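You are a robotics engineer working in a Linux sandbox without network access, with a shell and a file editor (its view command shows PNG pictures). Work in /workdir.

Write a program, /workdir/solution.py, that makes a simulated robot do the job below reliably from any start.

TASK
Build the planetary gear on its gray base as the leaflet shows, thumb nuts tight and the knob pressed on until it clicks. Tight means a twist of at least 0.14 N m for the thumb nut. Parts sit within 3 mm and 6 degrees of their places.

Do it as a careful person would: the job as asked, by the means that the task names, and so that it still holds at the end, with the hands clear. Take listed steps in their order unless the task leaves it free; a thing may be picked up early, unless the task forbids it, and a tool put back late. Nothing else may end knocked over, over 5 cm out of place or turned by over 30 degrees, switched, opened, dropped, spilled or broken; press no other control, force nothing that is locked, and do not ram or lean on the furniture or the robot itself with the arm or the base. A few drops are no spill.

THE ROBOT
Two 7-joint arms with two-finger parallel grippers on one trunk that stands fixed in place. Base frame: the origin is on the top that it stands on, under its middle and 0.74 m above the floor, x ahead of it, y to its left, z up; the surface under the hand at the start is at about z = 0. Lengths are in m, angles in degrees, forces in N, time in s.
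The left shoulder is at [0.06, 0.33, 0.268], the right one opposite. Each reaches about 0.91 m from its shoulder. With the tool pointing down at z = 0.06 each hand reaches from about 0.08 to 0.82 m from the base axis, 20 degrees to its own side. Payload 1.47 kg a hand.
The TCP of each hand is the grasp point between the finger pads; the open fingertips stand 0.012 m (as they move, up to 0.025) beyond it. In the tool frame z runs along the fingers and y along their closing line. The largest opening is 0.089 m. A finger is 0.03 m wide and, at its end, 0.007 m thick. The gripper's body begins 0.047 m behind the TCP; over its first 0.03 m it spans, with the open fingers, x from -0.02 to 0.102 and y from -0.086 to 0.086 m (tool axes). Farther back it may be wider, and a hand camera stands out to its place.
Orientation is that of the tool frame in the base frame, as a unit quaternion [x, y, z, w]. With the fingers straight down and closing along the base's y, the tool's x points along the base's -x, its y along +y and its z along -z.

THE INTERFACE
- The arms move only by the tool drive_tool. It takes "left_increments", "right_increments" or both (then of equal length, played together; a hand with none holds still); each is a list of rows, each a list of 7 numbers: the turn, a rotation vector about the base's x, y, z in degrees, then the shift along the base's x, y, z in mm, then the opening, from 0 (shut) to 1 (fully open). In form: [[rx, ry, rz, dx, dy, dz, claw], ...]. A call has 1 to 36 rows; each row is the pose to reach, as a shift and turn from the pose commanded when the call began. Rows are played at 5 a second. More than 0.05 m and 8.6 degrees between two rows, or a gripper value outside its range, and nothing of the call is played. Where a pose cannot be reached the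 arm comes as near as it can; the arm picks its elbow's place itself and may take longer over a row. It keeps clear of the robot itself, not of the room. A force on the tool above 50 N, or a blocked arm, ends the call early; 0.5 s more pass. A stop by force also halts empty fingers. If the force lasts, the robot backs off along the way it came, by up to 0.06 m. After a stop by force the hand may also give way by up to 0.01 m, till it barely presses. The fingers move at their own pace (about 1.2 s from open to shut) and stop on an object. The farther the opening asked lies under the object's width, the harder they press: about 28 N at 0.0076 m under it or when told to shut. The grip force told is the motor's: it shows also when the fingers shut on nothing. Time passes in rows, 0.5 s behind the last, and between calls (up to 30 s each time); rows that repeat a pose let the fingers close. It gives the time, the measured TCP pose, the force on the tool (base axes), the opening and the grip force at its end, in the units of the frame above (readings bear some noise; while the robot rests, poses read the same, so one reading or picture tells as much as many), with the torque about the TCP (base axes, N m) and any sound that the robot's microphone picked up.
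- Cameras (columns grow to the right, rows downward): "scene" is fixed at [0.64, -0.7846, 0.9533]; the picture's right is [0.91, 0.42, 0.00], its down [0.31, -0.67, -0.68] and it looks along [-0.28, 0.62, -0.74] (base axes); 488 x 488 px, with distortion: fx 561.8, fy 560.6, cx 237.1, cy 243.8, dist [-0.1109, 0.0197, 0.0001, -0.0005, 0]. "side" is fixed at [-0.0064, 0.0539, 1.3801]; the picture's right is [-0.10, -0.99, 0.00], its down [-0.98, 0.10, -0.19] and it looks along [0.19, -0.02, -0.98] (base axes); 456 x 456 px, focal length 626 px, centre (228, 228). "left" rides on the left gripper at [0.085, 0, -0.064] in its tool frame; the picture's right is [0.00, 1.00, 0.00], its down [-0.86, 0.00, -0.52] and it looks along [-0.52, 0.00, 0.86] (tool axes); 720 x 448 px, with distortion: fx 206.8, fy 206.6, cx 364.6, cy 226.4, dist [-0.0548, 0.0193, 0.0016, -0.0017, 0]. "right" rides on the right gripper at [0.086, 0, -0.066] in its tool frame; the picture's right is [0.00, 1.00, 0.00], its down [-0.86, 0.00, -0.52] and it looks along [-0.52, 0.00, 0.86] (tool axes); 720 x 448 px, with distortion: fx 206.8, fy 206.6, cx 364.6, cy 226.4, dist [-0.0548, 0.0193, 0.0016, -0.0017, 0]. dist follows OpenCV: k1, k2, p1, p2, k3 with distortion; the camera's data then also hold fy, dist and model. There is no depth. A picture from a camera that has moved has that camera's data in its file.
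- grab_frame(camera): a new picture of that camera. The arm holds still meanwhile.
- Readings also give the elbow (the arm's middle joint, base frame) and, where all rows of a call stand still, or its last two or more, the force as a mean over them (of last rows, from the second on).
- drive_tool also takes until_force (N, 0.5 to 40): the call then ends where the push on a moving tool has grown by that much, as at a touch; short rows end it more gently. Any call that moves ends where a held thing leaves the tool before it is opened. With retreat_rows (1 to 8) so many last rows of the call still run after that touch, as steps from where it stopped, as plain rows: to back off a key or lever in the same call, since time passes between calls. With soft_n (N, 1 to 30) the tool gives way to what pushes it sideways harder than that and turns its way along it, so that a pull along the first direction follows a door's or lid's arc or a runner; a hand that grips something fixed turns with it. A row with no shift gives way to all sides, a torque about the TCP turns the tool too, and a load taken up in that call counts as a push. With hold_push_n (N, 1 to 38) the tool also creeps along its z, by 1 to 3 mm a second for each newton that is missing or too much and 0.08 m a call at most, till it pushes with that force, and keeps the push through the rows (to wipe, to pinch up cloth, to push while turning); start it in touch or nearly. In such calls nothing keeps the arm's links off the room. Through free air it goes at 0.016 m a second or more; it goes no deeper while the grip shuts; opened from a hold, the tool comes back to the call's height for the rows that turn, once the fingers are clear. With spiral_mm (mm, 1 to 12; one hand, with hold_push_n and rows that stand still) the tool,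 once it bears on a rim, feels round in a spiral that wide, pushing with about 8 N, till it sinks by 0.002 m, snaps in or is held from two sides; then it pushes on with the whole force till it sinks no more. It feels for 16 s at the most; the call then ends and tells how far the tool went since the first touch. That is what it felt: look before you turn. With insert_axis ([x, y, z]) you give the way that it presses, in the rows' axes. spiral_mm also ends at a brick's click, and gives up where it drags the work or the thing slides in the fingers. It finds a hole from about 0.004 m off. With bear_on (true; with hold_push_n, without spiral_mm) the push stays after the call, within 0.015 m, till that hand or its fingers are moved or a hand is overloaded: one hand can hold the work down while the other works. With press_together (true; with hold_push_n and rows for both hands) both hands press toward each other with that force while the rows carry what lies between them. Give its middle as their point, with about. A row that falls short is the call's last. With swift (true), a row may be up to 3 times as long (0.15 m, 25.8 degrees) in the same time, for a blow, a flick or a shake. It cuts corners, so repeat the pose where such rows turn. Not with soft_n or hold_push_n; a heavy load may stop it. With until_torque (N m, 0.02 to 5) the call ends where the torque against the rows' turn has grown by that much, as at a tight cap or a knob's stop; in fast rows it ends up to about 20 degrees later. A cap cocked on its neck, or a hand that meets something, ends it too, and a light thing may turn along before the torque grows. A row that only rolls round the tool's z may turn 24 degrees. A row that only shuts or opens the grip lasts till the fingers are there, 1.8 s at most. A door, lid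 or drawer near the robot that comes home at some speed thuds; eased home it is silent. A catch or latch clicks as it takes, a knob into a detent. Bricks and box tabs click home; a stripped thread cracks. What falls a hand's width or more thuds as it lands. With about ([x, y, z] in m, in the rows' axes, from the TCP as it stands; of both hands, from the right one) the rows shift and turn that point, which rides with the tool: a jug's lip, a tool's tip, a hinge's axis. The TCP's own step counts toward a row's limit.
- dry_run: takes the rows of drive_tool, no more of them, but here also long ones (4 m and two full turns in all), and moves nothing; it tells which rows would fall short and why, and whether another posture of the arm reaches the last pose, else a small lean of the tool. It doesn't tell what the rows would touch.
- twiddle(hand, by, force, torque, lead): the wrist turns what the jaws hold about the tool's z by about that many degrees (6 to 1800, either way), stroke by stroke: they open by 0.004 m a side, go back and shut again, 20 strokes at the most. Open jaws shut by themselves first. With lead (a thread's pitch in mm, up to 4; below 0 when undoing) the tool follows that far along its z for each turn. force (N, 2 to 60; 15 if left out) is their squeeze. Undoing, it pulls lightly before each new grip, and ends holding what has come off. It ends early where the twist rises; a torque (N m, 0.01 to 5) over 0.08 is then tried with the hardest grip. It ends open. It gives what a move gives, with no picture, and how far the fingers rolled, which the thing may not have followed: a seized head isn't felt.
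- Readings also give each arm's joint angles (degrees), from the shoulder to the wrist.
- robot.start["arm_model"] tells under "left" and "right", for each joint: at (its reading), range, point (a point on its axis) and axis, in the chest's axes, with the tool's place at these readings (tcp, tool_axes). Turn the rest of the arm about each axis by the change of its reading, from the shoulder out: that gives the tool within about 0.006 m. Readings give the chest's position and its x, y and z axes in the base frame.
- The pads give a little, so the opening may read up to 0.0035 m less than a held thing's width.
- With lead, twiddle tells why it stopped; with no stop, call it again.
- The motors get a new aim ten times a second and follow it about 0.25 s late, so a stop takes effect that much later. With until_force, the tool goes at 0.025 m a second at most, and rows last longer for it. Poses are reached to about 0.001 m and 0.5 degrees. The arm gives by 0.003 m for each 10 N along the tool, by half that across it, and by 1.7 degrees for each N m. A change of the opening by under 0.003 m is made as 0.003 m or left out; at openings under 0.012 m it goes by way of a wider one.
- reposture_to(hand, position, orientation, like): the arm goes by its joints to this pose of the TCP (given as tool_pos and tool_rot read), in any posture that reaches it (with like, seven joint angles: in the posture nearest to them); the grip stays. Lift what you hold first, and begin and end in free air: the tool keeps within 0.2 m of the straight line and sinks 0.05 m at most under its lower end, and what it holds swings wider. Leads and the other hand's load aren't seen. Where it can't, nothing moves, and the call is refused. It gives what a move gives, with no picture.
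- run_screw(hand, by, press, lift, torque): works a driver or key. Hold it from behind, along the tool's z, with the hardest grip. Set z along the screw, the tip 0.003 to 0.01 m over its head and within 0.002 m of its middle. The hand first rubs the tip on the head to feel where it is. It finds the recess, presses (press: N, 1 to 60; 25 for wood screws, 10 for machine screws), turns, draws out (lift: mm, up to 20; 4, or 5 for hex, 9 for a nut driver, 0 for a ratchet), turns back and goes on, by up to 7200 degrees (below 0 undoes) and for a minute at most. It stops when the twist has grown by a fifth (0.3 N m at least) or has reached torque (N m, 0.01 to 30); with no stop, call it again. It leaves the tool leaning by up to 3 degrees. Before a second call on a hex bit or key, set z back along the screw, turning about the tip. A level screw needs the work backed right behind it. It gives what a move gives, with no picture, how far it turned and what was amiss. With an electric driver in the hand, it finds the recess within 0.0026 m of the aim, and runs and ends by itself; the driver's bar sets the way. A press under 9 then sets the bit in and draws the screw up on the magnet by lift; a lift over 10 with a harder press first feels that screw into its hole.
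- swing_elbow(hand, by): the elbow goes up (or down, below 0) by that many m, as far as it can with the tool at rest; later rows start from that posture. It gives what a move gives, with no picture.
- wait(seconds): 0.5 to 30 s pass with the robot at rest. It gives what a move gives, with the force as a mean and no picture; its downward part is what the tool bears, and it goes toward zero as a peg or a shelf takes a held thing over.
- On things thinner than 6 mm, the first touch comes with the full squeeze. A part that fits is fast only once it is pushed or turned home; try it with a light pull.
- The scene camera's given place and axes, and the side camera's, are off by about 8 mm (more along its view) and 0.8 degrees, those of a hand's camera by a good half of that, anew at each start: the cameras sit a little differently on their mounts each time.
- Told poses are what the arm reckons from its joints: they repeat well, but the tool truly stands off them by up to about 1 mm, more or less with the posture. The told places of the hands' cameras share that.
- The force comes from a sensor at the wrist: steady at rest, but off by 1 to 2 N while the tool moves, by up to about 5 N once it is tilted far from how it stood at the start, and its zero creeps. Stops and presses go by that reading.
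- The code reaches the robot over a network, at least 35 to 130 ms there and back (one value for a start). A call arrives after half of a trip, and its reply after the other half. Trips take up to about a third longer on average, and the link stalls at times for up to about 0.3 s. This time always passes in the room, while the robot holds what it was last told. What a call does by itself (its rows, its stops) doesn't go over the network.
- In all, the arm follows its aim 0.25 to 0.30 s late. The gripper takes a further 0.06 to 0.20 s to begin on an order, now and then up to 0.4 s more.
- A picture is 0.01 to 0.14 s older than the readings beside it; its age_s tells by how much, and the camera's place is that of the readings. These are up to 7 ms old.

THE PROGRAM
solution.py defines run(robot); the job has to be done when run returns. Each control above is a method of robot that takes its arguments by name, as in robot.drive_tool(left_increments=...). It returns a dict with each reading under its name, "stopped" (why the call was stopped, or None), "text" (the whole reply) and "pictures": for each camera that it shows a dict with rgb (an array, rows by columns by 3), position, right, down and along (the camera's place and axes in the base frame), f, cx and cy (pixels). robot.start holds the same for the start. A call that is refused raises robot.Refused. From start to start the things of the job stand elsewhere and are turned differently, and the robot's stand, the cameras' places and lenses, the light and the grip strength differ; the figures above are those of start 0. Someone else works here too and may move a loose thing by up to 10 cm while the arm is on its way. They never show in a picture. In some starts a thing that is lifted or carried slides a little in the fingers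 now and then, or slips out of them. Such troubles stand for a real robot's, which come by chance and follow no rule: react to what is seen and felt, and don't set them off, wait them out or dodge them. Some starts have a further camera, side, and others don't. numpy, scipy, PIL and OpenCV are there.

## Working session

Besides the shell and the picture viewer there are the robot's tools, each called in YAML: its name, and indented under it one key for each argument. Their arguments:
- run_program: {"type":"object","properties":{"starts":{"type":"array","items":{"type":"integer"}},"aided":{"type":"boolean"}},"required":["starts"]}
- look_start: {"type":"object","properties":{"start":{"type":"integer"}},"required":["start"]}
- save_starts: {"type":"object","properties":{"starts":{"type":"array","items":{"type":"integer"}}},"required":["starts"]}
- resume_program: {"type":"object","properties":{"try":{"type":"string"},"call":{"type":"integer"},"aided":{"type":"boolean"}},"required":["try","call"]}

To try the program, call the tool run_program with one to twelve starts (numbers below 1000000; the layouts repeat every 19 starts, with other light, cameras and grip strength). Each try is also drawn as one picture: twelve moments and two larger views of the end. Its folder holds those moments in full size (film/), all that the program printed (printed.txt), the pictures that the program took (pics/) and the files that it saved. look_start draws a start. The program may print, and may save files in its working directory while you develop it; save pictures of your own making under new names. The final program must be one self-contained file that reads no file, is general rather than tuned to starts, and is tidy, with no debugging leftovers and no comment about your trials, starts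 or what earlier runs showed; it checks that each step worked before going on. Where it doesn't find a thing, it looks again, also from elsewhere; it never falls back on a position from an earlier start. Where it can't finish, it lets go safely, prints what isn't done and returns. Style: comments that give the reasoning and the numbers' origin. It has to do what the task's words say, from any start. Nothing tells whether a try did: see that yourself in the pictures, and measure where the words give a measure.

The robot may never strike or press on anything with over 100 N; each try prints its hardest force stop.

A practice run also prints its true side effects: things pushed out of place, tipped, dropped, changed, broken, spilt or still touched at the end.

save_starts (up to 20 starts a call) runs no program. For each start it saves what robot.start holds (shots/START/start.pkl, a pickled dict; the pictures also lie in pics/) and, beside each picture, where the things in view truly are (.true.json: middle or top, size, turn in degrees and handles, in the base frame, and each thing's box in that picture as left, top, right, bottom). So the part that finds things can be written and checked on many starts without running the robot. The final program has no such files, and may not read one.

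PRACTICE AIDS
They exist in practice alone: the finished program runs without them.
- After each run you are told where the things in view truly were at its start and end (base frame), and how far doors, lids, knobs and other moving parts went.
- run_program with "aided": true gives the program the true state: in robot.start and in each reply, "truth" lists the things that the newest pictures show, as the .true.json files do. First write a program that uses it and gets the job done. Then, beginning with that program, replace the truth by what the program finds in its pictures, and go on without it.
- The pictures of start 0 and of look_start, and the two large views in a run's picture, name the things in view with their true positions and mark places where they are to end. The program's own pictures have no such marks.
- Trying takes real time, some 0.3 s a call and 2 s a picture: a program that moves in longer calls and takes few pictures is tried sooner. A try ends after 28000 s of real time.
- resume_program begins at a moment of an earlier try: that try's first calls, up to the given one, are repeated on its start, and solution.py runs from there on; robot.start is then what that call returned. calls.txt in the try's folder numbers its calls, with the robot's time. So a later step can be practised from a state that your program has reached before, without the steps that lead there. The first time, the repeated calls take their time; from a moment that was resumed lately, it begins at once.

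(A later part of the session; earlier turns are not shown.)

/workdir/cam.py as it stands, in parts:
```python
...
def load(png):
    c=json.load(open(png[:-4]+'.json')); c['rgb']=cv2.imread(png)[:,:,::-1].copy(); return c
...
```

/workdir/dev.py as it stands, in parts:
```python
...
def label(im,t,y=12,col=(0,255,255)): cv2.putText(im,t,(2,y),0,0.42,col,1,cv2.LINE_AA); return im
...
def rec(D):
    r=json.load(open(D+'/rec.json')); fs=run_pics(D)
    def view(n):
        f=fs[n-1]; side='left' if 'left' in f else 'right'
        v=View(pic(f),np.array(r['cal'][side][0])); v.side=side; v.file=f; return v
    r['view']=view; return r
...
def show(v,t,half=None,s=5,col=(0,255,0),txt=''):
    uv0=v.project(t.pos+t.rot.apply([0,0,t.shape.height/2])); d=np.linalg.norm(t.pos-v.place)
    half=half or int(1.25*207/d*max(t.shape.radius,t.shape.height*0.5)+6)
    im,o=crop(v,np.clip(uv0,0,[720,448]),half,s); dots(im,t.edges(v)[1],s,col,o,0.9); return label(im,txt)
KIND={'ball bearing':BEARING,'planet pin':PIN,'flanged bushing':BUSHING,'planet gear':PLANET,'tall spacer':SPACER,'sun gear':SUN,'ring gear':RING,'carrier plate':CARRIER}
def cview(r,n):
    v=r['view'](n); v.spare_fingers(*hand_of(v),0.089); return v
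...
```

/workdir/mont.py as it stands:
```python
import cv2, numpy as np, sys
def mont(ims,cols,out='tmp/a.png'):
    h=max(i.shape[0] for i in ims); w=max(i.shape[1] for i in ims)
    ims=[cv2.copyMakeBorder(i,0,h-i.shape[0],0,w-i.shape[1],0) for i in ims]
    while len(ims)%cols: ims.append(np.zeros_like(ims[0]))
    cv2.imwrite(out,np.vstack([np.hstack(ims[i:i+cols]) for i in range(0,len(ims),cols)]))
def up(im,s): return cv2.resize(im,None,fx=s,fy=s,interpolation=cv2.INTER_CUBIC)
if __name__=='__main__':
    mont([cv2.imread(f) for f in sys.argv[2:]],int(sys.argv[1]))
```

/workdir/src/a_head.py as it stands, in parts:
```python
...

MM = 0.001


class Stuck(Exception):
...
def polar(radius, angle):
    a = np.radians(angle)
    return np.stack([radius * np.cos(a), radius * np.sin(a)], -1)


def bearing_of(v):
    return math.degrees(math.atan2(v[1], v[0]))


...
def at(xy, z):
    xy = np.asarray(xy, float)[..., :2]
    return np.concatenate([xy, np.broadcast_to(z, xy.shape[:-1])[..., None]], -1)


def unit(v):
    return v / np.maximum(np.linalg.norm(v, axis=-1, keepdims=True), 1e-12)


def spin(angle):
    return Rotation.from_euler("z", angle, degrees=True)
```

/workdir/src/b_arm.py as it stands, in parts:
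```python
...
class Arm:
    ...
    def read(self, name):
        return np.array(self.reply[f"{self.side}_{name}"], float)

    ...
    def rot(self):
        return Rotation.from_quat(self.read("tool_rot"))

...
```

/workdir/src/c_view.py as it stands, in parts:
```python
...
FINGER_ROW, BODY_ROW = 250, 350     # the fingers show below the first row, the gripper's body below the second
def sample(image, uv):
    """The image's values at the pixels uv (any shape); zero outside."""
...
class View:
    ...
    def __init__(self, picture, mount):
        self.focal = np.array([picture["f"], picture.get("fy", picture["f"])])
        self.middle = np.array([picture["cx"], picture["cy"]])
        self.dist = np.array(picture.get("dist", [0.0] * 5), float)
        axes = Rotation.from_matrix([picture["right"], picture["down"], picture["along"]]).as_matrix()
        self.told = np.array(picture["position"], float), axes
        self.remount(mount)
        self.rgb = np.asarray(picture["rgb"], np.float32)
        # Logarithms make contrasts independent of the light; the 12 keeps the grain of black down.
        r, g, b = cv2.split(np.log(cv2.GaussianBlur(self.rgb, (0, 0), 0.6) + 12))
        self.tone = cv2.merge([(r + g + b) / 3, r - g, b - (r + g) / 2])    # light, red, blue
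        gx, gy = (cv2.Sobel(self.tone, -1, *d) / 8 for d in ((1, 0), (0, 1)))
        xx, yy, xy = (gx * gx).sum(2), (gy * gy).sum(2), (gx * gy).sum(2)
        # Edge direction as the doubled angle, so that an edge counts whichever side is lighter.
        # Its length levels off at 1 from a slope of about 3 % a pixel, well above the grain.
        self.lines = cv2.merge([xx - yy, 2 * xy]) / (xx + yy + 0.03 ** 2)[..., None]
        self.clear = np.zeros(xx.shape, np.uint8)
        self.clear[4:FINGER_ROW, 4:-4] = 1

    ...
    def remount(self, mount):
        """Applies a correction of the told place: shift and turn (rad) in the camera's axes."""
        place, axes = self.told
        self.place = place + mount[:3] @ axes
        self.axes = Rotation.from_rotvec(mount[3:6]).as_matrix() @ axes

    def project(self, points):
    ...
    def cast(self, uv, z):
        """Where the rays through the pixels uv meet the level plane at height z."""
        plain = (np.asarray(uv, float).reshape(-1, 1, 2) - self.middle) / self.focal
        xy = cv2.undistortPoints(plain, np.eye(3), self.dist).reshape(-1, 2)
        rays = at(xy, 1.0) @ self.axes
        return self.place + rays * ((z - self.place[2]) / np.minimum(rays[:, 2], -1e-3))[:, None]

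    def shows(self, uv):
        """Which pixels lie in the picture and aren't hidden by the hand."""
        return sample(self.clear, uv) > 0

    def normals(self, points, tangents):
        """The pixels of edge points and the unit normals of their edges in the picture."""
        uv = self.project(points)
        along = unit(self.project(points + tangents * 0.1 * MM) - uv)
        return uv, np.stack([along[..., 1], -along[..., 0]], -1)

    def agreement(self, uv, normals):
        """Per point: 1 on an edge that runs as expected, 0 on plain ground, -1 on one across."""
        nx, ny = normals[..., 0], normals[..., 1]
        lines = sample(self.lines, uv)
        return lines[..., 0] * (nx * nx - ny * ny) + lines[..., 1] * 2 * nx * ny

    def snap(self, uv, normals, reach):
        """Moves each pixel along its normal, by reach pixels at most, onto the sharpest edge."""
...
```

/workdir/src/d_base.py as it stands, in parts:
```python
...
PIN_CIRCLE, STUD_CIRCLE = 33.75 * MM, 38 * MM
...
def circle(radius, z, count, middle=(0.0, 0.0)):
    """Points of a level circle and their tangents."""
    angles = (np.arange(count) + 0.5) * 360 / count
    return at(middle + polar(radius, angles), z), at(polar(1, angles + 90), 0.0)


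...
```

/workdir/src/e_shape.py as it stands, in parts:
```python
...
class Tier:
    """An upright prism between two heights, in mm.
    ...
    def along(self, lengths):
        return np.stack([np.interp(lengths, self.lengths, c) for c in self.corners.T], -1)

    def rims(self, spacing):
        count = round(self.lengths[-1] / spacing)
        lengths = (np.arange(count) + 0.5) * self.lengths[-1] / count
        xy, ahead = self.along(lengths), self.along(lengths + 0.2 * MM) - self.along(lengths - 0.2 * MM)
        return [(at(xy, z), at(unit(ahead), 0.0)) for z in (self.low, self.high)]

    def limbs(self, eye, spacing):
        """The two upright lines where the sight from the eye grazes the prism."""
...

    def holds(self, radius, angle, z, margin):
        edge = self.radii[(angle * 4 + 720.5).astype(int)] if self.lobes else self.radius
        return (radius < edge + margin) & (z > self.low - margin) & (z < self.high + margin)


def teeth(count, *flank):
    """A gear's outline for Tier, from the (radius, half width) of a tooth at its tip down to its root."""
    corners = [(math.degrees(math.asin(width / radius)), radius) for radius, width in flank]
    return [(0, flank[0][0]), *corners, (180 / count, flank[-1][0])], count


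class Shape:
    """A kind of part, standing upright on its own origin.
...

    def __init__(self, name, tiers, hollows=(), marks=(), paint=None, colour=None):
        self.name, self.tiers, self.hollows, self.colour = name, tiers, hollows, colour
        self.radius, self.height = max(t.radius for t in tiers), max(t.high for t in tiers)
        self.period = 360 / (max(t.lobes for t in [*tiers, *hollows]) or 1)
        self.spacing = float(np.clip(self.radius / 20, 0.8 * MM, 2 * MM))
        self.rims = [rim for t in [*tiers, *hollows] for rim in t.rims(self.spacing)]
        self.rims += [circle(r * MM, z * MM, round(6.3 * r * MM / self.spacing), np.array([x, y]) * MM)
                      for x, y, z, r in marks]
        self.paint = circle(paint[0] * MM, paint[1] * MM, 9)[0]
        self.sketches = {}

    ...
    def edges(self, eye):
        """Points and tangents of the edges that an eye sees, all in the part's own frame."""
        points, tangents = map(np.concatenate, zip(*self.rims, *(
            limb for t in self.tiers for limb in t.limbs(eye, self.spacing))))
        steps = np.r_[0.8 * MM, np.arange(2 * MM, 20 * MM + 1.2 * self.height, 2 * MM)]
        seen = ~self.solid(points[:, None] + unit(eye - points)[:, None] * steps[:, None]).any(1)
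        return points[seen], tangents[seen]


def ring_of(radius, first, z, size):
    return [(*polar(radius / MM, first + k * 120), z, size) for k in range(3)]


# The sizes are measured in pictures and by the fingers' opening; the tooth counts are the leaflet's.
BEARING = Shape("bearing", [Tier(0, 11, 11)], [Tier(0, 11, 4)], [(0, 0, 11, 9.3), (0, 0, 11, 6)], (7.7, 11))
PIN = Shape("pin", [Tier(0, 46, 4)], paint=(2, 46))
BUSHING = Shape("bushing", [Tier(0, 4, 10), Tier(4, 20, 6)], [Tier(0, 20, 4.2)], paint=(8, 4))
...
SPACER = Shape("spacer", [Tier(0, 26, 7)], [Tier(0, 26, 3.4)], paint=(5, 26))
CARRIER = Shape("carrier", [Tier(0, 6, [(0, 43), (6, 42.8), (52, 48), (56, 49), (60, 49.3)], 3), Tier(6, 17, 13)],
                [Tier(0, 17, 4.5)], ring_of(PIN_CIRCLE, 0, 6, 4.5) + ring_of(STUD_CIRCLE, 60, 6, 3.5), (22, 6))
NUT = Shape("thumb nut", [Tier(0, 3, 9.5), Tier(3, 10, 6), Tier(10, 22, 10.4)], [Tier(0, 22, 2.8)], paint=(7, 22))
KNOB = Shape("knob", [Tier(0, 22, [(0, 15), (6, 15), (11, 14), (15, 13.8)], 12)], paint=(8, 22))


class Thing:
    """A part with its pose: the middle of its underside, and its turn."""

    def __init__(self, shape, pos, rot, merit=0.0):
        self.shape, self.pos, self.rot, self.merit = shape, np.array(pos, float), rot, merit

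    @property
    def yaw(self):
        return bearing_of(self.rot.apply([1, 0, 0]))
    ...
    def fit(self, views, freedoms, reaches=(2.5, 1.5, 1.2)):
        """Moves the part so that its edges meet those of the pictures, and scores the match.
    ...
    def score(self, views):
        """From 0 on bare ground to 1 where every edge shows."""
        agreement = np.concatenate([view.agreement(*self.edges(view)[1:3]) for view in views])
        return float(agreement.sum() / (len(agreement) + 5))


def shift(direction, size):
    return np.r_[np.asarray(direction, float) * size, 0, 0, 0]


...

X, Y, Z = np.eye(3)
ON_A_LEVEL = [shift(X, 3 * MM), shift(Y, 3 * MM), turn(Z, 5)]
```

View /workdir/tmp/a.png

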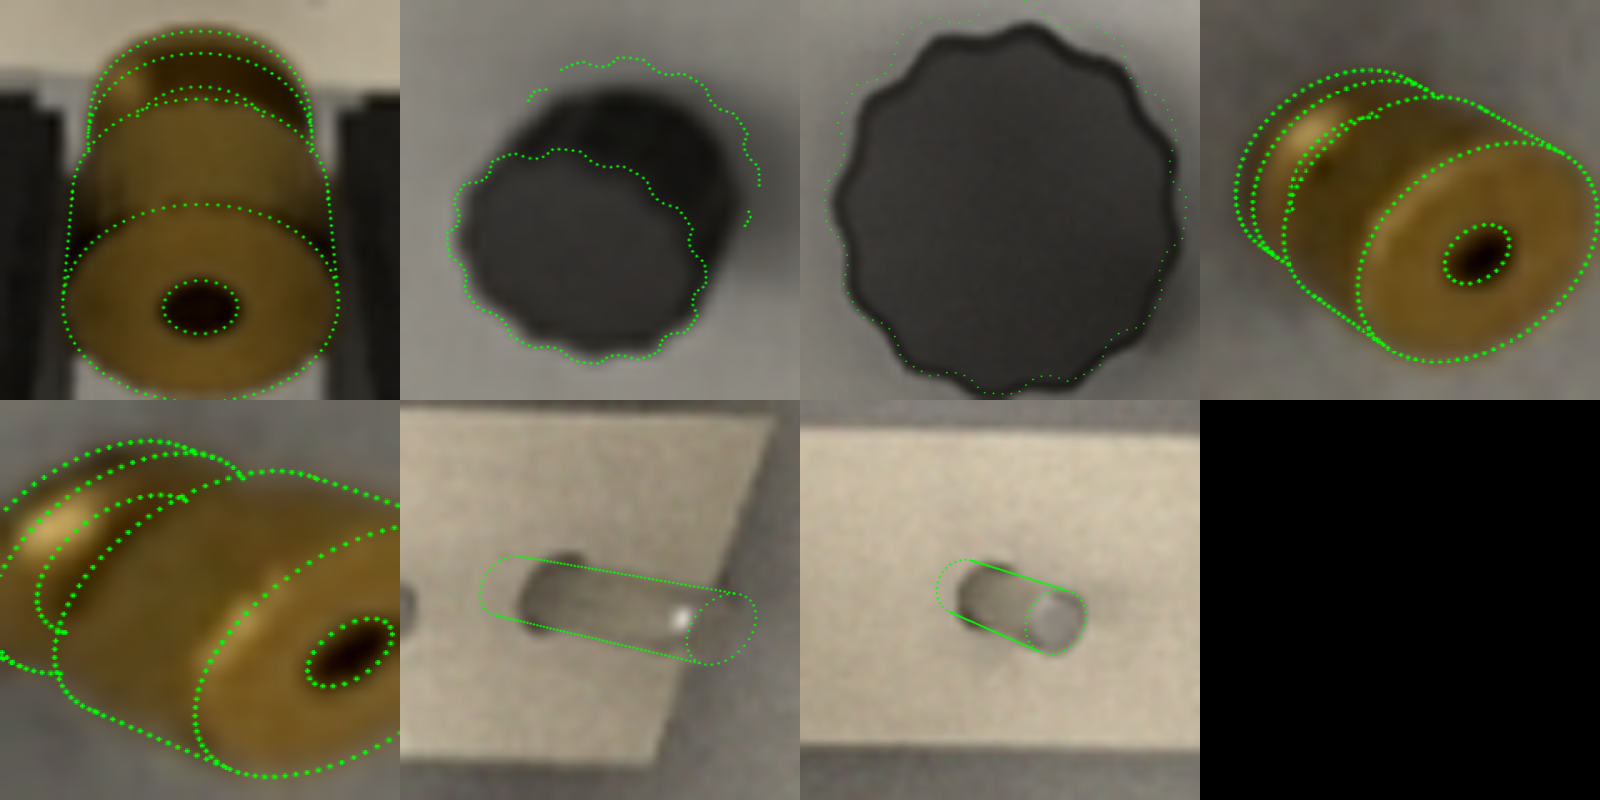

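```bash
cd /workdir; python3 - <<'EOF'
p='src/e_shape.py'; s=open(p).read()
s=s.replace("Tier(0, 6, [(0, 43), (6, 42.8), (52, 48), (56, 49), (60, 49.3)], 3)","Tier(0, 6, [(0, 41.9), (3, 41.8), (56, 48.9), (60, 49.1)], 3)")
s=s.replace('''KNOB = Shape("knob", [Tier(0, 22, [(0, 15), (6, 15), (11, 14), (15, 13.8)], 12)], paint=(8, 22))
''','''KNOB = Shape("knob", [Tier(0, 8, 11), Tier(8, 22, [(0, 14.8), (3, 14.7), (12, 13.9), (15, 13.8)], 12)], paint=(8, 22))
RACK_HOLES = np.array([[x, 0, 6] for x in (-60, -20, 20, 60)]) * MM
RACK = Shape("rack", [Tier(0, 20, [(0, 80), (14.04, 82.46), (90, 20)], 2)], marks=[(x, 0, 20, 4.5) for x in (-60, -20, 20, 60)],
             paint=(12, 20))
''')
s=s.replace('''        return points[seen], tangents[seen]

''','''        return points[seen], tangents[seen]

    def sketch(self, slope):
        """48 of the edge points that show from far off, with their tangents; slope is (x, y) over z."""
        if slope not in self.sketches:
            edges = np.array(self.edges(at(slope, 1.0) * 0.25))
            self.sketches[slope] = edges[:, np.linspace(0, edges.shape[1] - 1, 48).astype(int)]
        return self.sketches[slope]

''',1)
open(p,'w').write(s)
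EOF
cat >> dev.py <<'EOF'
RUNS=sorted(glob.glob('/workdir/runs/02[23]_*'))
def slope_of(v,p): return np.hypot(*(p[:2]-v.place[:2]))/v.place[2]
EOF
python3 - <<'EOF'
import os; os.chdir('/workdir')
from dev import *
import collections
S=collections.defaultdict(list); M=collections.defaultdict(list); inst=[]
for D in RUNS:
    r=rec(D); vs=[cview(r,n) for n in r['survey']+[c[0] for c in r['close']]]
    for v in vs: v.table=np.median(v.tone[:250:4,100:620:4].reshape(-1,3),0)
    pins=np.array([x['centre'] for x in r['truth'] if x['name']=='planet pin'])
    for x in r['truth']:
        if x['tilt'] or (D.endswith('26') and x['name']=='sun gear'): continue
        sh=KIND[x['name']]; p=at(x['centre'],0.006 if sh is PIN else 0)
        use=[v for v in vs if slope_of(v,p)<1.2 and v.shows(v.project(p+sh.paint)).all()]
        if not use: print('unseen',D,x['name'],p); continue
        t=Thing(sh,p,spin(x['yaw']+(90 if sh is CARRIER else 0))).fit(use,ON_A_LEVEL,(6,4,3,2,1.2) if sh is CARRIER else (2,1.5,1.2))
        inst.append((D,sh.name,t.pos,t.yaw))
        for v in use:
            S[sh.name].append(np.median(sample(v.tone,v.project(t.pos+sh.paint)),0)-v.table); M[sh.name].append(t.score([v]))
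            if sh is PIN: S['rack'].append(np.median(sample(v.tone,v.project(at(t.pos,0)+RACK.paint)),0)-v.table)
for k in S:
    print(k,len(S[k]),np.round(np.percentile(S[k],[1,10,50,90,99],axis=0).T,2).tolist(),'merit',np.round(np.percentile(M[k] or [0],[1,10,50]),2))
pickle.dump(inst,open('tmp/inst.pkl','wb'))
EOF
```

```text
bearing 49 [[-1.08, -0.71, -0.48, -0.1, 0.15], [-0.27, -0.19, -0.12, -0.07, -0.02], [0.12, 0.27, 0.38, 0.55, 0.66]] merit [0.51 0.64 0.77]
pin 226 [[-0.73, -0.47, -0.16, 0.29, 0.5], [-0.03, 0.01, 0.02, 0.02, 0.03], [-0.1, -0.08, -0.05, -0.0, 0.08]] merit [-0.06  0.19  0.36]
rack 226 [[-0.44, -0.07, 0.22, 0.35, 0.39], [0.02, 0.03, 0.03, 0.04, 0.05], [-0.14, -0.11, -0.09, -0.07, -0.06]] merit [0. 0. 0.]
bushing 146 [[-1.17, -0.93, -0.61, 0.05, 0.41], [0.01, 0.2, 0.29, 0.32, 0.34], [-0.84, -0.77, -0.65, -0.5, -0.29]] merit [0.39 0.56 0.7 ]
planet gear 151 [[-0.54, -0.21, 0.17, 0.33, 0.39], [-0.01, 0.02, 0.03, 0.04, 0.05], [-0.13, -0.09, -0.06, -0.04, -0.0]] merit [0.1  0.2  0.45]
spacer 170 [[-1.61, -1.39, -1.09, -0.61, -0.35], [-0.02, -0.01, -0.0, 0.01, 0.02], [-0.04, -0.02, 0.02, 0.06, 0.08]] merit [0.13 0.5  0.8 ]
sun gear 50 [[-0.65, -0.5, -0.19, 0.48, 0.56], [-0.03, -0.0, 0.01, 0.02, 0.03], [-0.08, -0.05, -0.02, 0.02, 0.1]] merit [0.   0.1  0.37]
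ring gear 23 [[-0.93, -0.85, -0.69, -0.33, -0.26], [-0.52, -0.52, -0.51, -0.49, -0.48], [0.73, 0.74, 0.76, 0.79, 0.81]] merit [0.41 0.42 0.47]
carrier 42 [[-1.17, -1.09, -0.85, -0.38, -0.3], [1.02, 1.02, 1.07, 1.09, 1.1], [-0.7, -0.69, -0.67, -0.57, -0.56]] merit [0.71 0.74 0.8 ]
```

```bash
cd /workdir; python3 - <<'EOF'
import os; os.chdir('/workdir')
from dev import *
inst=pickle.load(open('tmp/inst.pkl','rb')); out=[]
for D in RUNS:
    r=rec(D); vs=[cview(r,n) for n in r['survey']]
    for d,name,p,y in inst:
        if d!=D or name not in ('sun gear','planet gear'): continue
        sh=SUN if name[0]=='s' else PLANET; t=Thing(sh,p,spin(y))
        use=[v for v in vs if slope_of(v,p)<1.2 and v.shows(v.project(p+sh.paint)).all()]
        if not use: continue
        sc=[t.score([v]) for v in use]; i=int(np.argmax(sc))
        out.append((name,max(sc),cv2.resize(np.vstack([show(use[i],t,s=6,txt='%s %.2f'%(D[-7:],max(sc))),show(use[i],Thing(sh,p,spin(y)),s=6,col=(0,0,0))[:0]]),(240,240),interpolation=cv2.INTER_AREA)))
out.sort(key=lambda k:k[1])
mont([o[2] for o in out if o[0][0]=='s'][:7]+[o[2] for o in out if o[0][0]=='p'][:7],7)
print([round(o[1],2) for o in out if o[0][0]=='s'],[round(o[1],2) for o in out if o[0][0]=='p'])
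EOF
```

```text
[0.32, 0.34, 0.38, 0.42, 0.42, 0.44, 0.5, 0.54, 0.54, 0.57, 0.57] [0.25, 0.26, 0.33, 0.34, 0.42, 0.42, 0.43, 0.45, 0.46, 0.48, 0.48, 0.48, 0.49, 0.49, 0.5, 0.5, 0.5, 0.51, 0.51, 0.51, 0.53, 0.53, 0.53, 0.54, 0.55, 0.56, 0.57, 0.57, 0.58, 0.58, 0.6, 0.61, 0.62, 0.62, 0.65, 0.69]
```

View /workdir/tmp/a.png

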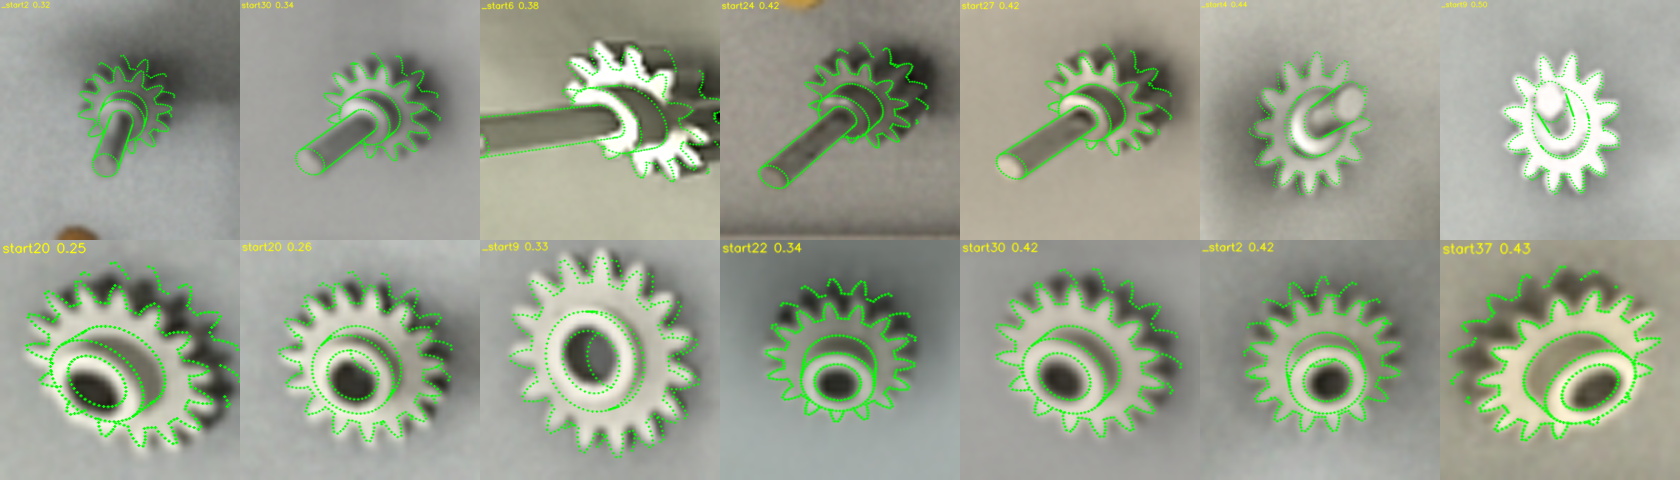

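```bash
cd /workdir; python3 - <<'EOF'
p='src/e_shape.py'; s=open(p).read()
a=s.index("    def rims(self, spacing):"); b=s.index("    def holds(")
s=s[:a]+'''    def edges(self, eye, spacing, hollow):
        """Its rims and the two upright lines where the sight from the eye grazes it, as (points, tangents)."""
        count = round(self.lengths[-1] / spacing)
        lengths = (np.arange(count) + 0.5) * self.lengths[-1] / count
        xy, ahead = self.along(lengths), self.along(lengths + 0.2 * MM) - self.along(lengths - 0.2 * MM)
        # The far rim of teeth lies in their shade and hardly shows.
        levels = (self.low, self.high) if self.lobes < 12 else (self.high if eye[2] > self.low else self.low,)
        edges = [(at(xy, z), at(unit(ahead), 0.0)) for z in levels]
        away, z = np.hypot(*eye[:2]), np.arange(self.low + spacing / 2, self.high, spacing)
        if not self.lobes and not hollow and away > max(2 * self.radius, 0.15 * abs(eye[2])):
            half = math.degrees(math.acos(self.radius / away))
            edges += [(at(polar(self.radius, bearing_of(eye) + side * half + 0 * z), z), np.tile(Z, (len(z), 1)))
                      for side in (-1, 1)]
        return edges

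'''+s[b:]
s=s.replace('''        self.rims = [rim for t in [*tiers, *hollows] for rim in t.rims(self.spacing)]
        self.rims += [circle(r * MM, z * MM, round(6.3 * r * MM / self.spacing), np.array([x, y]) * MM)
                      for x, y, z, r in marks]
''','''        self.marks = [circle(r * MM, z * MM, round(6.3 * r * MM / self.spacing), np.array([x, y]) * MM)
                      for x, y, z, r in marks]
''')
s=s.replace('''        points, tangents = map(np.concatenate, zip(*self.rims, *(
            limb for t in self.tiers for limb in t.limbs(eye, self.spacing))))
''','''        edges = [edge for t in [*self.tiers, *self.hollows] for edge in t.edges(eye, self.spacing, t in self.hollows)]
        points, tangents = map(np.concatenate, zip(*edges, *self.marks))
''')
s=s.replace("X, Y, Z = np.eye(3)\n","")
s=s.replace("def __init__(self, name, tiers, hollows=(), marks=(), paint=None, colour=None):","def __init__(self, name, paint, colour, tiers, hollows=(), marks=()):")
s=s.replace("self.name, self.tiers, self.hollows, self.colour = name, tiers, hollows, colour","self.name, self.tiers, self.hollows, self.colour = name, tiers, hollows, np.array(colour).T")
s=s.replace("self.period = 360 / (max(t.lobes for t in [*tiers, *hollows]) or 1)","self.lobes = max(t.lobes for t in [*tiers, *hollows])\n        self.period = 360 / (self.lobes or 1)")
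a=s.index("BEARING = Shape("); b=s.index("class Thing")
s=s[:a]+'''# The bounds of the colours are those seen under many lights, with a margin.
STEEL, IVORY = [(-1.2, 1), (-0.08, 0.08), (-0.16, 0.16)], [(-0.7, 0.7), (-0.03, 0.09), (-0.2, 0.02)]
BLACK, BRASS = [(-2.5, -0.3), (-0.1, 0.1), (-0.12, 0.2)], [(-1.6, 0.8), (-0.05, 0.45), (-1.3, -0.22)]
BEARING = Shape("bearing", (7.7, 11), [(-1.5, 0.4), (-0.4, 0.02), (0.1, 0.9)],
                [Tier(0, 11, 11)], [Tier(0, 11, 4)], [(0, 0, 11, 9.3), (0, 0, 11, 6)])
PIN = Shape("pin", (2, 46), STEEL, [Tier(0, 46, 4)])
BUSHING = Shape("bushing", (8, 4), BRASS, [Tier(0, 4, 10), Tier(4, 20, 6)], [Tier(0, 20, 4.2)])
PLANET = Shape("planet gear", (13, 12), IVORY,
               [Tier(0, 12, *teeth(15, (20.6, 0.55), (18.75, 1.45), (17, 1.9), (15.7, 1.9))), Tier(12, 20, 10)],
               [Tier(0, 20, 6.25)])
SUN = Shape("sun gear", (10, 22), STEEL,
            [Tier(0, 10, 4), Tier(10, 22, *teeth(12, (16.9, 0.55), (15, 1.45), (13.3, 1.9), (11.9, 1.9))),
             Tier(22, 30, 8), Tier(30, 64, 4)])
RING = Shape("ring gear", (61, 18), [(-1.5, 0.3), (-0.7, -0.3), (0.5, 1.0)], [Tier(0, 18, 66)],
             [Tier(0, 16, *teeth(42, (55.6, 1.0), (52.5, 2.3), (50, 3.1))), Tier(16, 18, 56)])
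SPACER = Shape("spacer", (5, 26), BLACK, [Tier(0, 26, 7)], [Tier(0, 26, 3.4)])
CARRIER = Shape("carrier", (27, 6), [(-1.7, 0.3), (0.6, 1.4), (-1.0, -0.3)],
                [Tier(0, 6, [(0, 41.9), (3, 41.8), (56, 48.9), (60, 49.1)], 3), Tier(6, 17, 13)], [Tier(0, 17, 4.5)],
                ring_of(PIN_CIRCLE, 0, 6, 4.5) + ring_of(STUD_CIRCLE, 60, 6, 3.5))
NUT = Shape("thumb nut", (7, 22), BRASS, [Tier(0, 3, 9.5), Tier(3, 10, 6), Tier(10, 22, 10.4)], [Tier(0, 22, 2.8)])
KNOB = Shape("knob", (10, 22), BLACK, [Tier(0, 8, 11), Tier(8, 22, [(0, 14.8), (3, 14.7), (12, 13.9), (15, 13.8)], 12)])
RACK_HOLES = at(np.outer([-60, -20, 20, 60], [1, 0]), 6.0) * MM
RACK = Shape("rack", (13, 20), IVORY, [Tier(0, 20, [(0, 80), (14.04, 82.46), (90, 20)], 2)], [],
             [(x / MM, 0, 20, 4.5) for x in RACK_HOLES[:, 0]])
KINDS = [BEARING, BUSHING, PLANET, SUN, RING, SPACER, CARRIER, NUT, KNOB, RACK]


'''+s[b:]
s+='''

def candidates(view, shape):
    """Searches a picture for parts of one kind that stand on the table."""
    pixels = np.argwhere(view.clear[::2, ::2])[:, ::-1] * 2
    places = at(view.cast(pixels, shape.paint[0, 2]), 0.0)
    slopes = (view.place - places)[:, :2] / view.place[2]
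    keep = np.linalg.norm(slopes, axis=1) < STEEPEST
    uv = view.project(places[keep, None] + shape.paint)
    keep[keep] = view.painted(uv, shape.colour) & (sample(view.busy, uv).mean(1) > 0.5)
    places, slopes = places[keep], slopes[keep]
    # The turn is tried in steps that move the outline by about 2 mm, 4 mm for the largest parts.
    steps = math.ceil(math.radians(shape.period) * min(shape.radius, 40 * MM) / (2 * MM)) if shape.lobes else 1
    yaws = np.arange(steps) * shape.period / steps
    scores = np.zeros((len(places), steps))
    for k, yaw in enumerate(yaws if len(places) else ()):
        turned = spin(yaw).as_matrix()
        sights, which = np.unique(np.round(slopes @ turned[:2, :2] / 0.3), axis=0, return_inverse=True)
        sketches = np.array([shape.sketch(tuple(sight * 0.3)) for sight in sights]) @ turned.T
        points, tangents = sketches[which.ravel()].transpose(1, 0, 2, 3)
        scores[:, k] = view.agreement(*view.normals(places[:, None] + points, tangents)).mean(1)
    best, found = scores.max(1), []
    while len(found) < 8 and best.max(initial=0) > 0.25:
        i = best.argmax()
        found.append(Thing(shape, places[i], spin(yaws[scores[i].argmax()])).fit([view], ON_A_LEVEL))
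        best[np.linalg.norm(places - places[i], axis=1) < shape.radius] = 0
    return found
'''
s=s.replace("ON_A_LEVEL = [","STEEPEST = 1.3      # tangent of the most slanting sight at which a part is still told well\nON_A_LEVEL = [")
open(p,'w').write(s)
p='src/a_head.py'; s=open(p).read()
s=s.replace("MM = 0.001\n","MM = 0.001\nX, Y, Z = np.eye(3)\n"); open(p,'w').write(s)
p='src/c_view.py'; s=open(p).read()
s=s.replace('''        self.clear = np.zeros''','''        self.busy = cv2.dilate((np.linalg.norm(self.lines, axis=2) > 0.5).astype(np.uint8), np.ones((13, 13)))
        self.table = np.median(self.tone[:FINGER_ROW:4, 100:-100:4].reshape(-1, 3), 0)
        self.clear = np.zeros''')
s=s.replace('''    def normals(self''','''    def painted(self, uv, colour):
        """Whether most of the pixels along uv's last axis but one lie within a colour's bounds."""
        tone = sample(self.tone, uv) - self.table
        return ((tone > colour[0]) & (tone < colour[1])).all(-1).mean(-1) > 0.55

    def normals(self''')
open(p,'w').write(s)
EOF
cat > tmp/t4.py <<'EOF'
import os,sys; os.chdir('/workdir'); sys.path.insert(0,'.')
from dev import *
import collections
from multiprocessing import Pool
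inst=pickle.load(open('tmp/inst.pkl','rb'))
def job(D):
    r=rec(D); out=[]; tt=collections.Counter()
    for n in r['survey']+[c[0] for c in r['close']]:
        v=cview(r,n)
        for sh in KINDS:
            t0=time.time()
            out+=[(D,n,sh.name,t.pos,t.yaw,t.merit,slope_of(v,t.pos),len(t.edges(v)[0]),t.edges(v)[3]) for t in candidates(v,sh)]
            tt[sh.name]+=time.time()-t0
    return out,tt
cv2.setNumThreads(1)
with Pool(2) as p: res=p.map(job,RUNS)
pickle.dump(sum((o for o,_ in res),[]),open('tmp/cands.pkl','wb')); print({k:round(v/14,2) for k,v in res[-1][1].items()})
EOF
time OMP_NUM_THREADS=1 python3 tmp/t4.py
```

```text
{'bearing': 0.04, 'bushing': 0.06, 'planet gear': 0.32, 'sun gear': 0.51, 'ring gear': 0.04, 'spacer': 0.11, 'carrier': 0.07, 'thumb nut': 0.07, 'knob': 0.17, 'rack': 3.42}
real	6m21.583s
user	11m43.546s
sys	0m23.420s
```

```bash
cd /workdir; cat > tmp/t5.py <<'EOF'
import os,sys; os.chdir('/workdir'); sys.path.insert(0,'.')
from dev import *
import collections
inst=pickle.load(open('tmp/inst.pkl','rb')); C=pickle.load(open('tmp/cands.pkl','rb'))
SH={s.name:s for s in KINDS}
true=collections.defaultdict(list); false=collections.defaultdict(list)
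for D,n,name,p,y,m,sl,npt,share in C:
    near=[(i[1],i[2]) for i in inst if i[0]==D and np.linalg.norm((i[2]-p)[:2])<0.004]
    (true if any(a==name for a,_ in near) else false)[name].append((m,D,n,p,y,sl,share,[a for a,_ in near]))
for k in SH:
    best=collections.defaultdict(float)
    for i in inst:
        if i[1]==k: best[i[0],tuple(i[2])]=max([t[0] for t in true[k] if t[1]==i[0] and np.linalg.norm((t[3]-i[2])[:2])<0.004 and t[2]<=22] or [0])
    print(k,'best per part',np.round(sorted(best.values())[:6],2),'false',np.round(sorted([f[0] for f in false[k]])[::-1][:10],2),len(false[k]))
ims=[]
for k in ('bearing','bushing','planet gear','sun gear','spacer','knob','thumb nut','rack'):
    F=sorted(false[k],key=lambda f:-f[0]); F=[f for f in F if not(k in('knob','thumb nut','rack'))][:8] or F[len(F)//6::len(F)//11][:8]
    for m,D,n,p,y,sl,share,nr in F:
        v=cview(rec(D),n); ims.append(label(cv2.resize(show(v,Thing(SH[k],p,spin(y)),s=4),(150,150),interpolation=cv2.INTER_AREA),'%s %.2f'%(k[:7],m)))
    while len(ims)%8: ims.append(ims[0]*0)
mont(ims,8)
EOF
python3 tmp/t5.py
```

```text
bearing best per part [0.77 0.79 0.81 0.81 0.83 0.84] false [0.65 0.39 0.36 0.36 0.36 0.34 0.33 0.33 0.32 0.31] 45
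bushing best per part [0.69 0.7  0.7  0.72 0.72 0.72] false [0.83 0.7  0.69 0.67 0.67 0.65 0.65 0.63 0.62 0.62] 414
planet gear best per part [0.37 0.38 0.48 0.52 0.52 0.52] false [0.45 0.37 0.37 0.37 0.36 0.36 0.35 0.35 0.35 0.35] 501
sun gear best per part [0.36 0.46 0.46 0.5  0.51 0.53] false [0.65 0.56 0.44 0.41 0.4  0.39 0.38 0.38 0.38 0.37] 799
ring gear best per part [0.57 0.58 0.59 0.6  0.6  0.6 ] false [0.22 0.22] 2
spacer best per part [0.72 0.76 0.77 0.79 0.79 0.8 ] false [0.89 0.83 0.82 0.81 0.78 0.77 0.76 0.74 0.68 0.68] 862
carrier best per part [0.79 0.79 0.81 0.81 0.83 0.84] false [0.44 0.34 0.34 0.32 0.3  0.29 0.27 0.25 0.25 0.23] 15
thumb nut best per part [] false [0.91 0.89 0.89 0.88 0.87 0.87 0.87 0.86 0.86 0.85] 537
knob best per part [] false [0.91 0.86 0.84 0.8  0.8  0.8  0.79 0.78 0.78 0.78] 834
rack best per part [] false [0.68 0.6  0.59 0.59 0.59 0.58 0.58 0.56 0.56 0.56] 583
```

View /workdir/tmp/a.png

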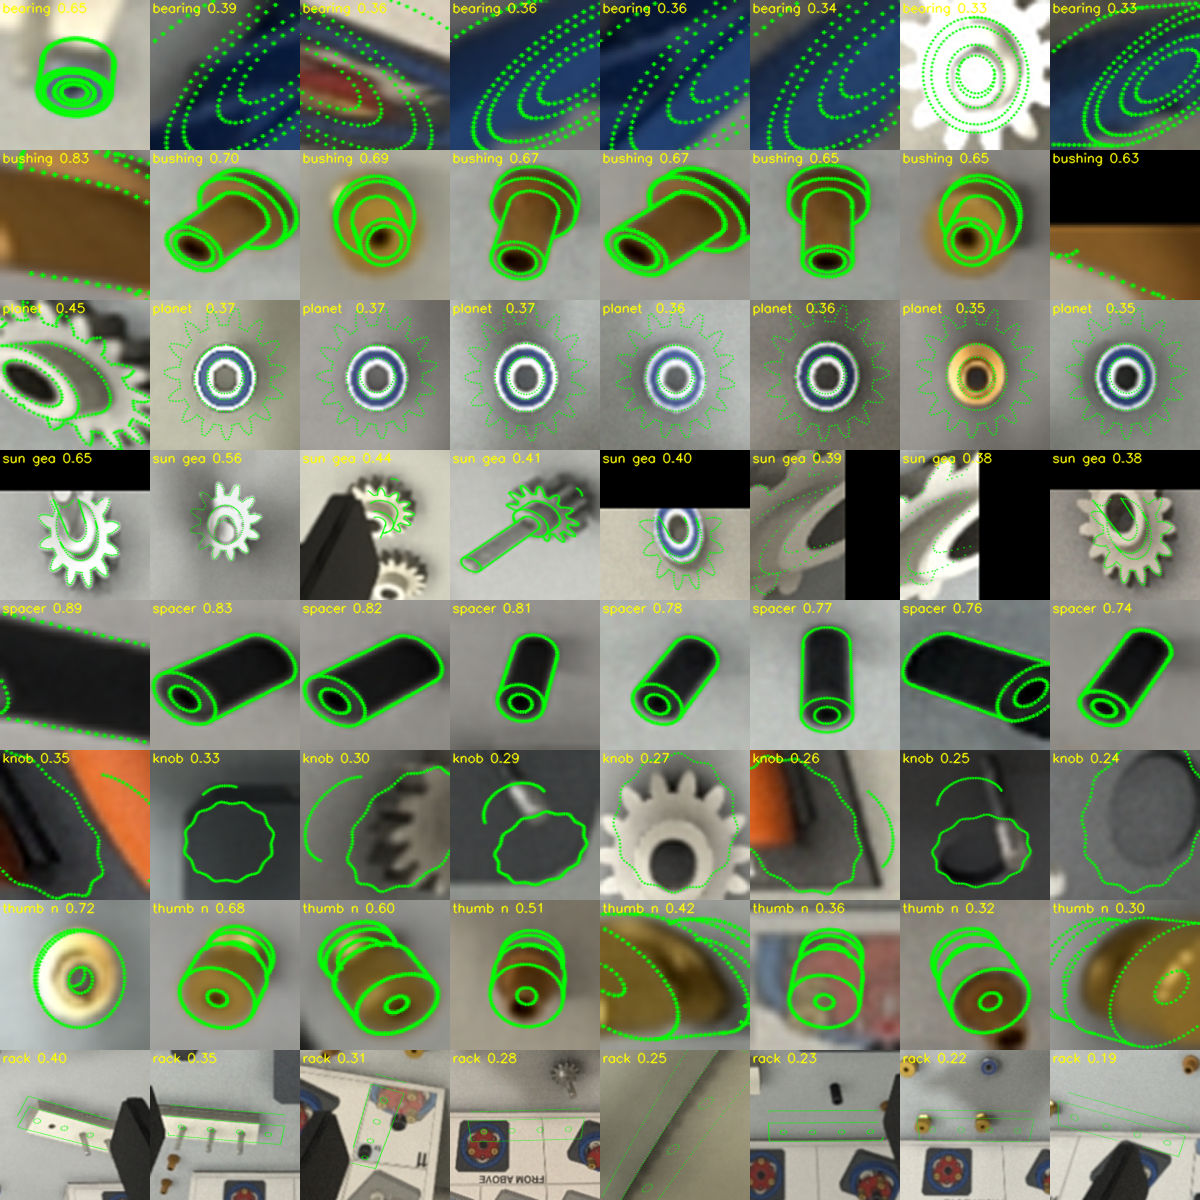

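```bash
cd /workdir; cat > tmp/t6.py <<'EOF'
import os,sys; os.chdir('/workdir'); sys.path.insert(0,'.')
from dev import *
C=pickle.load(open('tmp/cands.pkl','rb'))
for D in RUNS:
    r=rec(D); E=[]
    for d,n,name,p,y,m,sl,npt,share in C:
        if d==D and name in('spacer','bushing','bearing') and m>0.65:
            e=min((p[:2]-x['centre'][:2] for x in r['truth'] if KIND[x['name']].name==name),key=np.linalg.norm)
            if np.linalg.norm(e)<0.02:
                v=r['view'](n) if 0 else None
                E.append((sl,np.linalg.norm(e)*1000,n,*e*1000))
    E=np.array(E); print(D[-7:],[('%.1f/%.1f'%(np.median(E[(E[:,0]>a)&(E[:,0]<=b),1]),E[(E[:,0]>a)&(E[:,0]<=b),1].max())) for a,b in ((0,.4),(.4,.8),(.8,1.1),(1.1,1.5))])
EOF
python3 tmp/t6.py
```

```text
_start2 ['0.8/2.2', '1.2/3.3', '1.9/4.3', '3.4/5.4']
_start4 ['1.3/2.0', '2.4/3.9', '2.8/3.6', '2.9/4.5']
_start6 ['1.2/1.5', '0.7/2.4', '1.0/2.2', '1.0/2.5']
_start9 ['2.1/2.5', '2.1/3.1', '1.8/3.2', '3.1/3.5']
start20 ['1.6/2.0', '1.7/3.0', '2.8/3.8', '4.4/6.1']
start22 ['1.0/1.6', '1.5/3.0', '2.0/4.2', '2.4/4.0']
start24 ['0.8/1.5', '1.1/1.7', '0.9/1.6', '1.7/2.1']
start25 ['2.0/2.5', '1.4/3.9', '1.7/5.6', '4.8/6.5']
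start26 ['0.7/1.1', '1.0/1.5', '1.3/2.0', '1.6/3.0']
start27 ['1.2/1.9', '1.3/2.2', '0.6/2.7', '2.4/3.4']
start30 ['1.2/1.9', '1.6/2.7', '2.4/3.4', '2.0/3.5']
start37 ['1.3/2.0', '1.2/2.2', '1.4/3.5', '1.5/3.6']
```

```bash
cd /workdir; cat > tmp/t6.py <<'EOF'
import os,sys; os.chdir('/workdir'); sys.path.insert(0,'.')
from dev import *
C=pickle.load(open('tmp/cands.pkl','rb'))
for D in RUNS:
    r=rec(D); V={}; rows={'left':[],'right':[]}
    for d,n,name,p,y,m,sl,npt,share in C:
        if d==D and name in('spacer','bushing','bearing') and m>0.65:
            tr=min((np.array(x['centre']) for x in r['truth'] if KIND[x['name']].name==name),key=lambda c:np.linalg.norm(p[:2]-c[:2]))
            if np.linalg.norm((p-tr)[:2])<0.01:
                if n not in V: V[n]=r['view'](n)
                rows[V[n].side].append((V[n],p+[0,0,tr[2]],tr))
    R=rows['left']
    def res(q):
        out=[]
        for v,p,tr in R:
            m=np.array(r['cal']['left'][0]); v.remount(m); f=v.focal.copy(); uv=v.project(p)
            v.remount(m+np.r_[0,0,0,q[4:7]]*1e-3); v.place=v.place+[0,0,q[2]*1e-3]; v.focal=f*(1+q[3]*1e-3)
            out+=list((v.cast([uv],tr[2])[0]-tr)[:2]*1000-q[:2]); v.focal=f
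        return np.array(out)
    s=least_squares(res,np.zeros(7),loss='soft_l1')
    print(D[-7:],len(R),'dx dy dz df(permille) rot(mrad)',np.round(s.x,1),'rms %.2f'%np.sqrt(np.mean(s.fun**2)),'f',V[n].focal,np.round(r['cal']['left'][1],4))
EOF
python3 tmp/t6.py
```

```text
_start2 32 dx dy dz df(permille) rot(mrad) [ 0.5  0.6 -1.   3.6 -1.  -0.1 -1.6] rms 0.67 f [206.8 206.6] [0.3156 0.281  0.0108]
_start4 18 dx dy dz df(permille) rot(mrad) [ 1.1  1.  -0.9  3.8 -2.   1.  -2.7] rms 0.63 f [206.8 206.6] [0.3158 0.1308 0.2588]Traceback (most recent call last):
  File "/workdir/tmp/t6.py", line 21, in <module>
    print(D[-7:],len(R),'dx dy dz df(permille) rot(mrad)',np.round(s.x,1),'rms %.2f'%np.sqrt(np.mean(s.fun**2)),'f',V[n].focal,np.round(r['cal']['left'][1],4))
                                                                                                                    ~^^^
KeyError: 30
```

```bash
cd /workdir; sed -i "s/'f',V\[n\].focal,//" tmp/t6.py; python3 tmp/t6.py
```

```text
_start2 32 dx dy dz df(permille) rot(mrad) [ 0.5  0.6 -1.   3.6 -1.  -0.1 -1.6] rms 0.67 [0.3156 0.281  0.0108]
_start4 18 dx dy dz df(permille) rot(mrad) [ 1.1  1.  -0.9  3.8 -2.   1.  -2.7] rms 0.63 [0.3158 0.1308 0.2588]
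_start6 19 dx dy dz df(permille) rot(mrad) [-1.1 -0.5  0.3  5.8 -0.9  3.8 -1.7] rms 0.49 [0.3135 0.0303 0.1525]
_start9 37 dx dy dz df(permille) rot(mrad) [-1.7  1.2 -1.3  1.7  0.1 -0.3 -3.6] rms 0.63 [0.3134 0.3804 0.2014]
start20 21 dx dy dz df(permille) rot(mrad) [ 0.8  1.4 -0.7  6.1 -0.7  3.1 -8.6] rms 0.59 [0.3146 0.0814 0.5909]
start22 30 dx dy dz df(permille) rot(mrad) [ 0.8 -0.2 -0.8  2.6 -2.   1.2 -3.5] rms 0.50 [0.3158 0.1798 0.2228]
start24 31 dx dy dz df(permille) rot(mrad) [-0.   1.3 -2.2 -6.1  3.  -2.7 -1.4] rms 0.45 [0.3152 0.2804 0.0197]
start25 24 dx dy dz df(permille) rot(mrad) [ 1.   0.7  0.2  3.2 -5.7 -0.7 -7.1] rms 0.37 [0.3167 0.0302 0.3086]
start26 25 dx dy dz df(permille) rot(mrad) [-0.9  0.  -0.5  4.6 -2.5 -0.2  1.3] rms 0.40 [ 0.314   0.1803 -0.078 ]
start27 17 dx dy dz df(permille) rot(mrad) [-1.6  0.5 -1.9 -3.6 -3.3  1.3 -0.8] rms 0.25 [0.3149 0.0808 0.0805]
start30 31 dx dy dz df(permille) rot(mrad) [-0.9 -0.2 -2.5 -4.7  2.5  1.7 -6.4] rms 0.74 [0.3139 0.1797 0.3984]
start37 32 dx dy dz df(permille) rot(mrad) [-1.6 -1.  -1.   0.2 -0.7  5.4  0.6] rms 0.61 [0.3138 0.1801 0.0412]
```

```bash
cd /workdir; cat > tmp/t7.py <<'EOF'
import os,sys; os.chdir('/workdir'); sys.path.insert(0,'.')
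import dev
from dev import *
C=pickle.load(open('tmp/cands.pkl','rb'))
def inst(name,n=10):
    out=[]
    for D in RUNS[:n]:
        c=max((c for c in C if c[0]==D and c[2]==name and c[8]>0.8),key=lambda c:c[5]); r=rec(D)
        vs=[cview(r,k) for k in list(range(9,17))+r['survey']+[x[0] for x in r['close']]]
        vs=sorted([v for v in vs if v.shows(v.project(c[3]+[0,0,0.01])) and slope_of(v,c[3])<1.2],key=lambda v:np.linalg.norm(v.place-c[3]))[:4]
        out+=[(v,c[3],c[4]) for v in vs]
    return out
def tune(name,make,q,steps,reach=(4,3,2,1.5)):
    I=inst(name); q=np.array(q,float)
    def ev(q,first=False):
        sh=make(q); s=[]
        for k,(v,p,y) in enumerate(I):
            t=Thing(sh,p,spin(y)).fit([v],ON_A_LEVEL+[shift(Z,0.5*MM)],reach if first else (1.5,)); 
            if first: I[k]=(v,t.pos,t.yaw)
            _,uv,nn,_=t.edges(v); e,met=v.snap(uv,nn,1.5); d=((e-uv)*nn).sum(1)
            s.append(np.mean(met*np.clip(v.agreement(e,nn),0,1)*np.exp(-d**2/0.5)))
        return np.mean(s)
    best=ev(q,True)
    for rnd in range(3):
        for i,st in enumerate(steps):
            for sg in (1,-1):
                while True:
                    q2=q.copy(); q2[i]+=sg*st/2**rnd; e=ev(q2)
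                    if e>best+1e-4: best,q=e,q2
                    else: break
        best=ev(q,True)
    print(name,np.round(q,2),round(best,3),flush=True)
if sys.argv[1]=='a':
  tune('rack',lambda q:Shape('rack',(13,20),IVORY,[Tier(0,q[2],[(0,q[0]),(np.degrees(np.arctan2(q[1],q[0])),np.hypot(q[0],q[1])),(90,q[1])],2)],[],[(x*q[3],0,q[2],q[4]) for x in (-1.5,-.5,.5,1.5)]),[76,19,20,40,4.5],[2,1,1,.4,.2],(8,6,4,2))
  tune('spacer',lambda q:Shape('s',(5,26),BLACK,[Tier(0,q[0],q[1])],[Tier(0,q[0],q[2])]),[26,7,3.4],[.4,.2,.2])
  tune('bushing',lambda q:Shape('s',(5,26),BLACK,[Tier(0,q[0],q[1]),Tier(q[0],q[2],q[3])],[Tier(0,q[2],q[4])]),[4,10,20,6,4.2],[.4,.2,.4,.2,.2])
else:
  tune('knob',lambda q:Shape('k',(5,26),BLACK,[Tier(0,q[0],q[1]),Tier(q[0],q[2],[(0,q[3]),(3,q[3]-.1),(12,q[4]+.1),(15,q[4])],12)]),[8,11,22,14.8,13.8],[2,.5,.5,.2,.2])
  tune('thumb nut',lambda q:Shape('k',(5,26),BLACK,[Tier(0,q[0],q[1]),Tier(q[0],q[2],q[3]),Tier(q[2],q[4],q[5])],[Tier(0,q[4],q[6])]),[3,9.5,10,6,22,10.4,2.8],[.5,.3,1,.5,.5,.2,.2])
  tune('ring gear',lambda q:Shape('k',(5,26),BLACK,[Tier(0,18,q[0])],[Tier(0,q[1],*teeth(42,(q[2],q[3]),(52.5,q[4]),(q[5],q[6]))),Tier(q[1],18,q[7])]),[66,16,55.6,1,2.3,50,3.1,56],[.2,.5,.3,.2,.2,.3,.2,.3])
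EOF
export OMP_NUM_THREADS=1; (python3 tmp/t7.py a & python3 tmp/t7.py b; wait) 2>&1 | tail
```

```text
knob [ 5.5  10.62 21.88 14.75 14.05] 0.684
rack [77.5  18.75 19.5  39.9   4.6 ] 0.343
spacer [25.8   6.7   2.95] 0.763
thumb nut [ 2.88  9.5  11.    5.12 22.   10.4   2.75] 0.574
bushing [ 3.9 10.  20.2  5.9  3.8] 0.63
ring gear [65.45 16.25 54.48  0.8   1.9  50.6   2.9  56.15] 0.523
```

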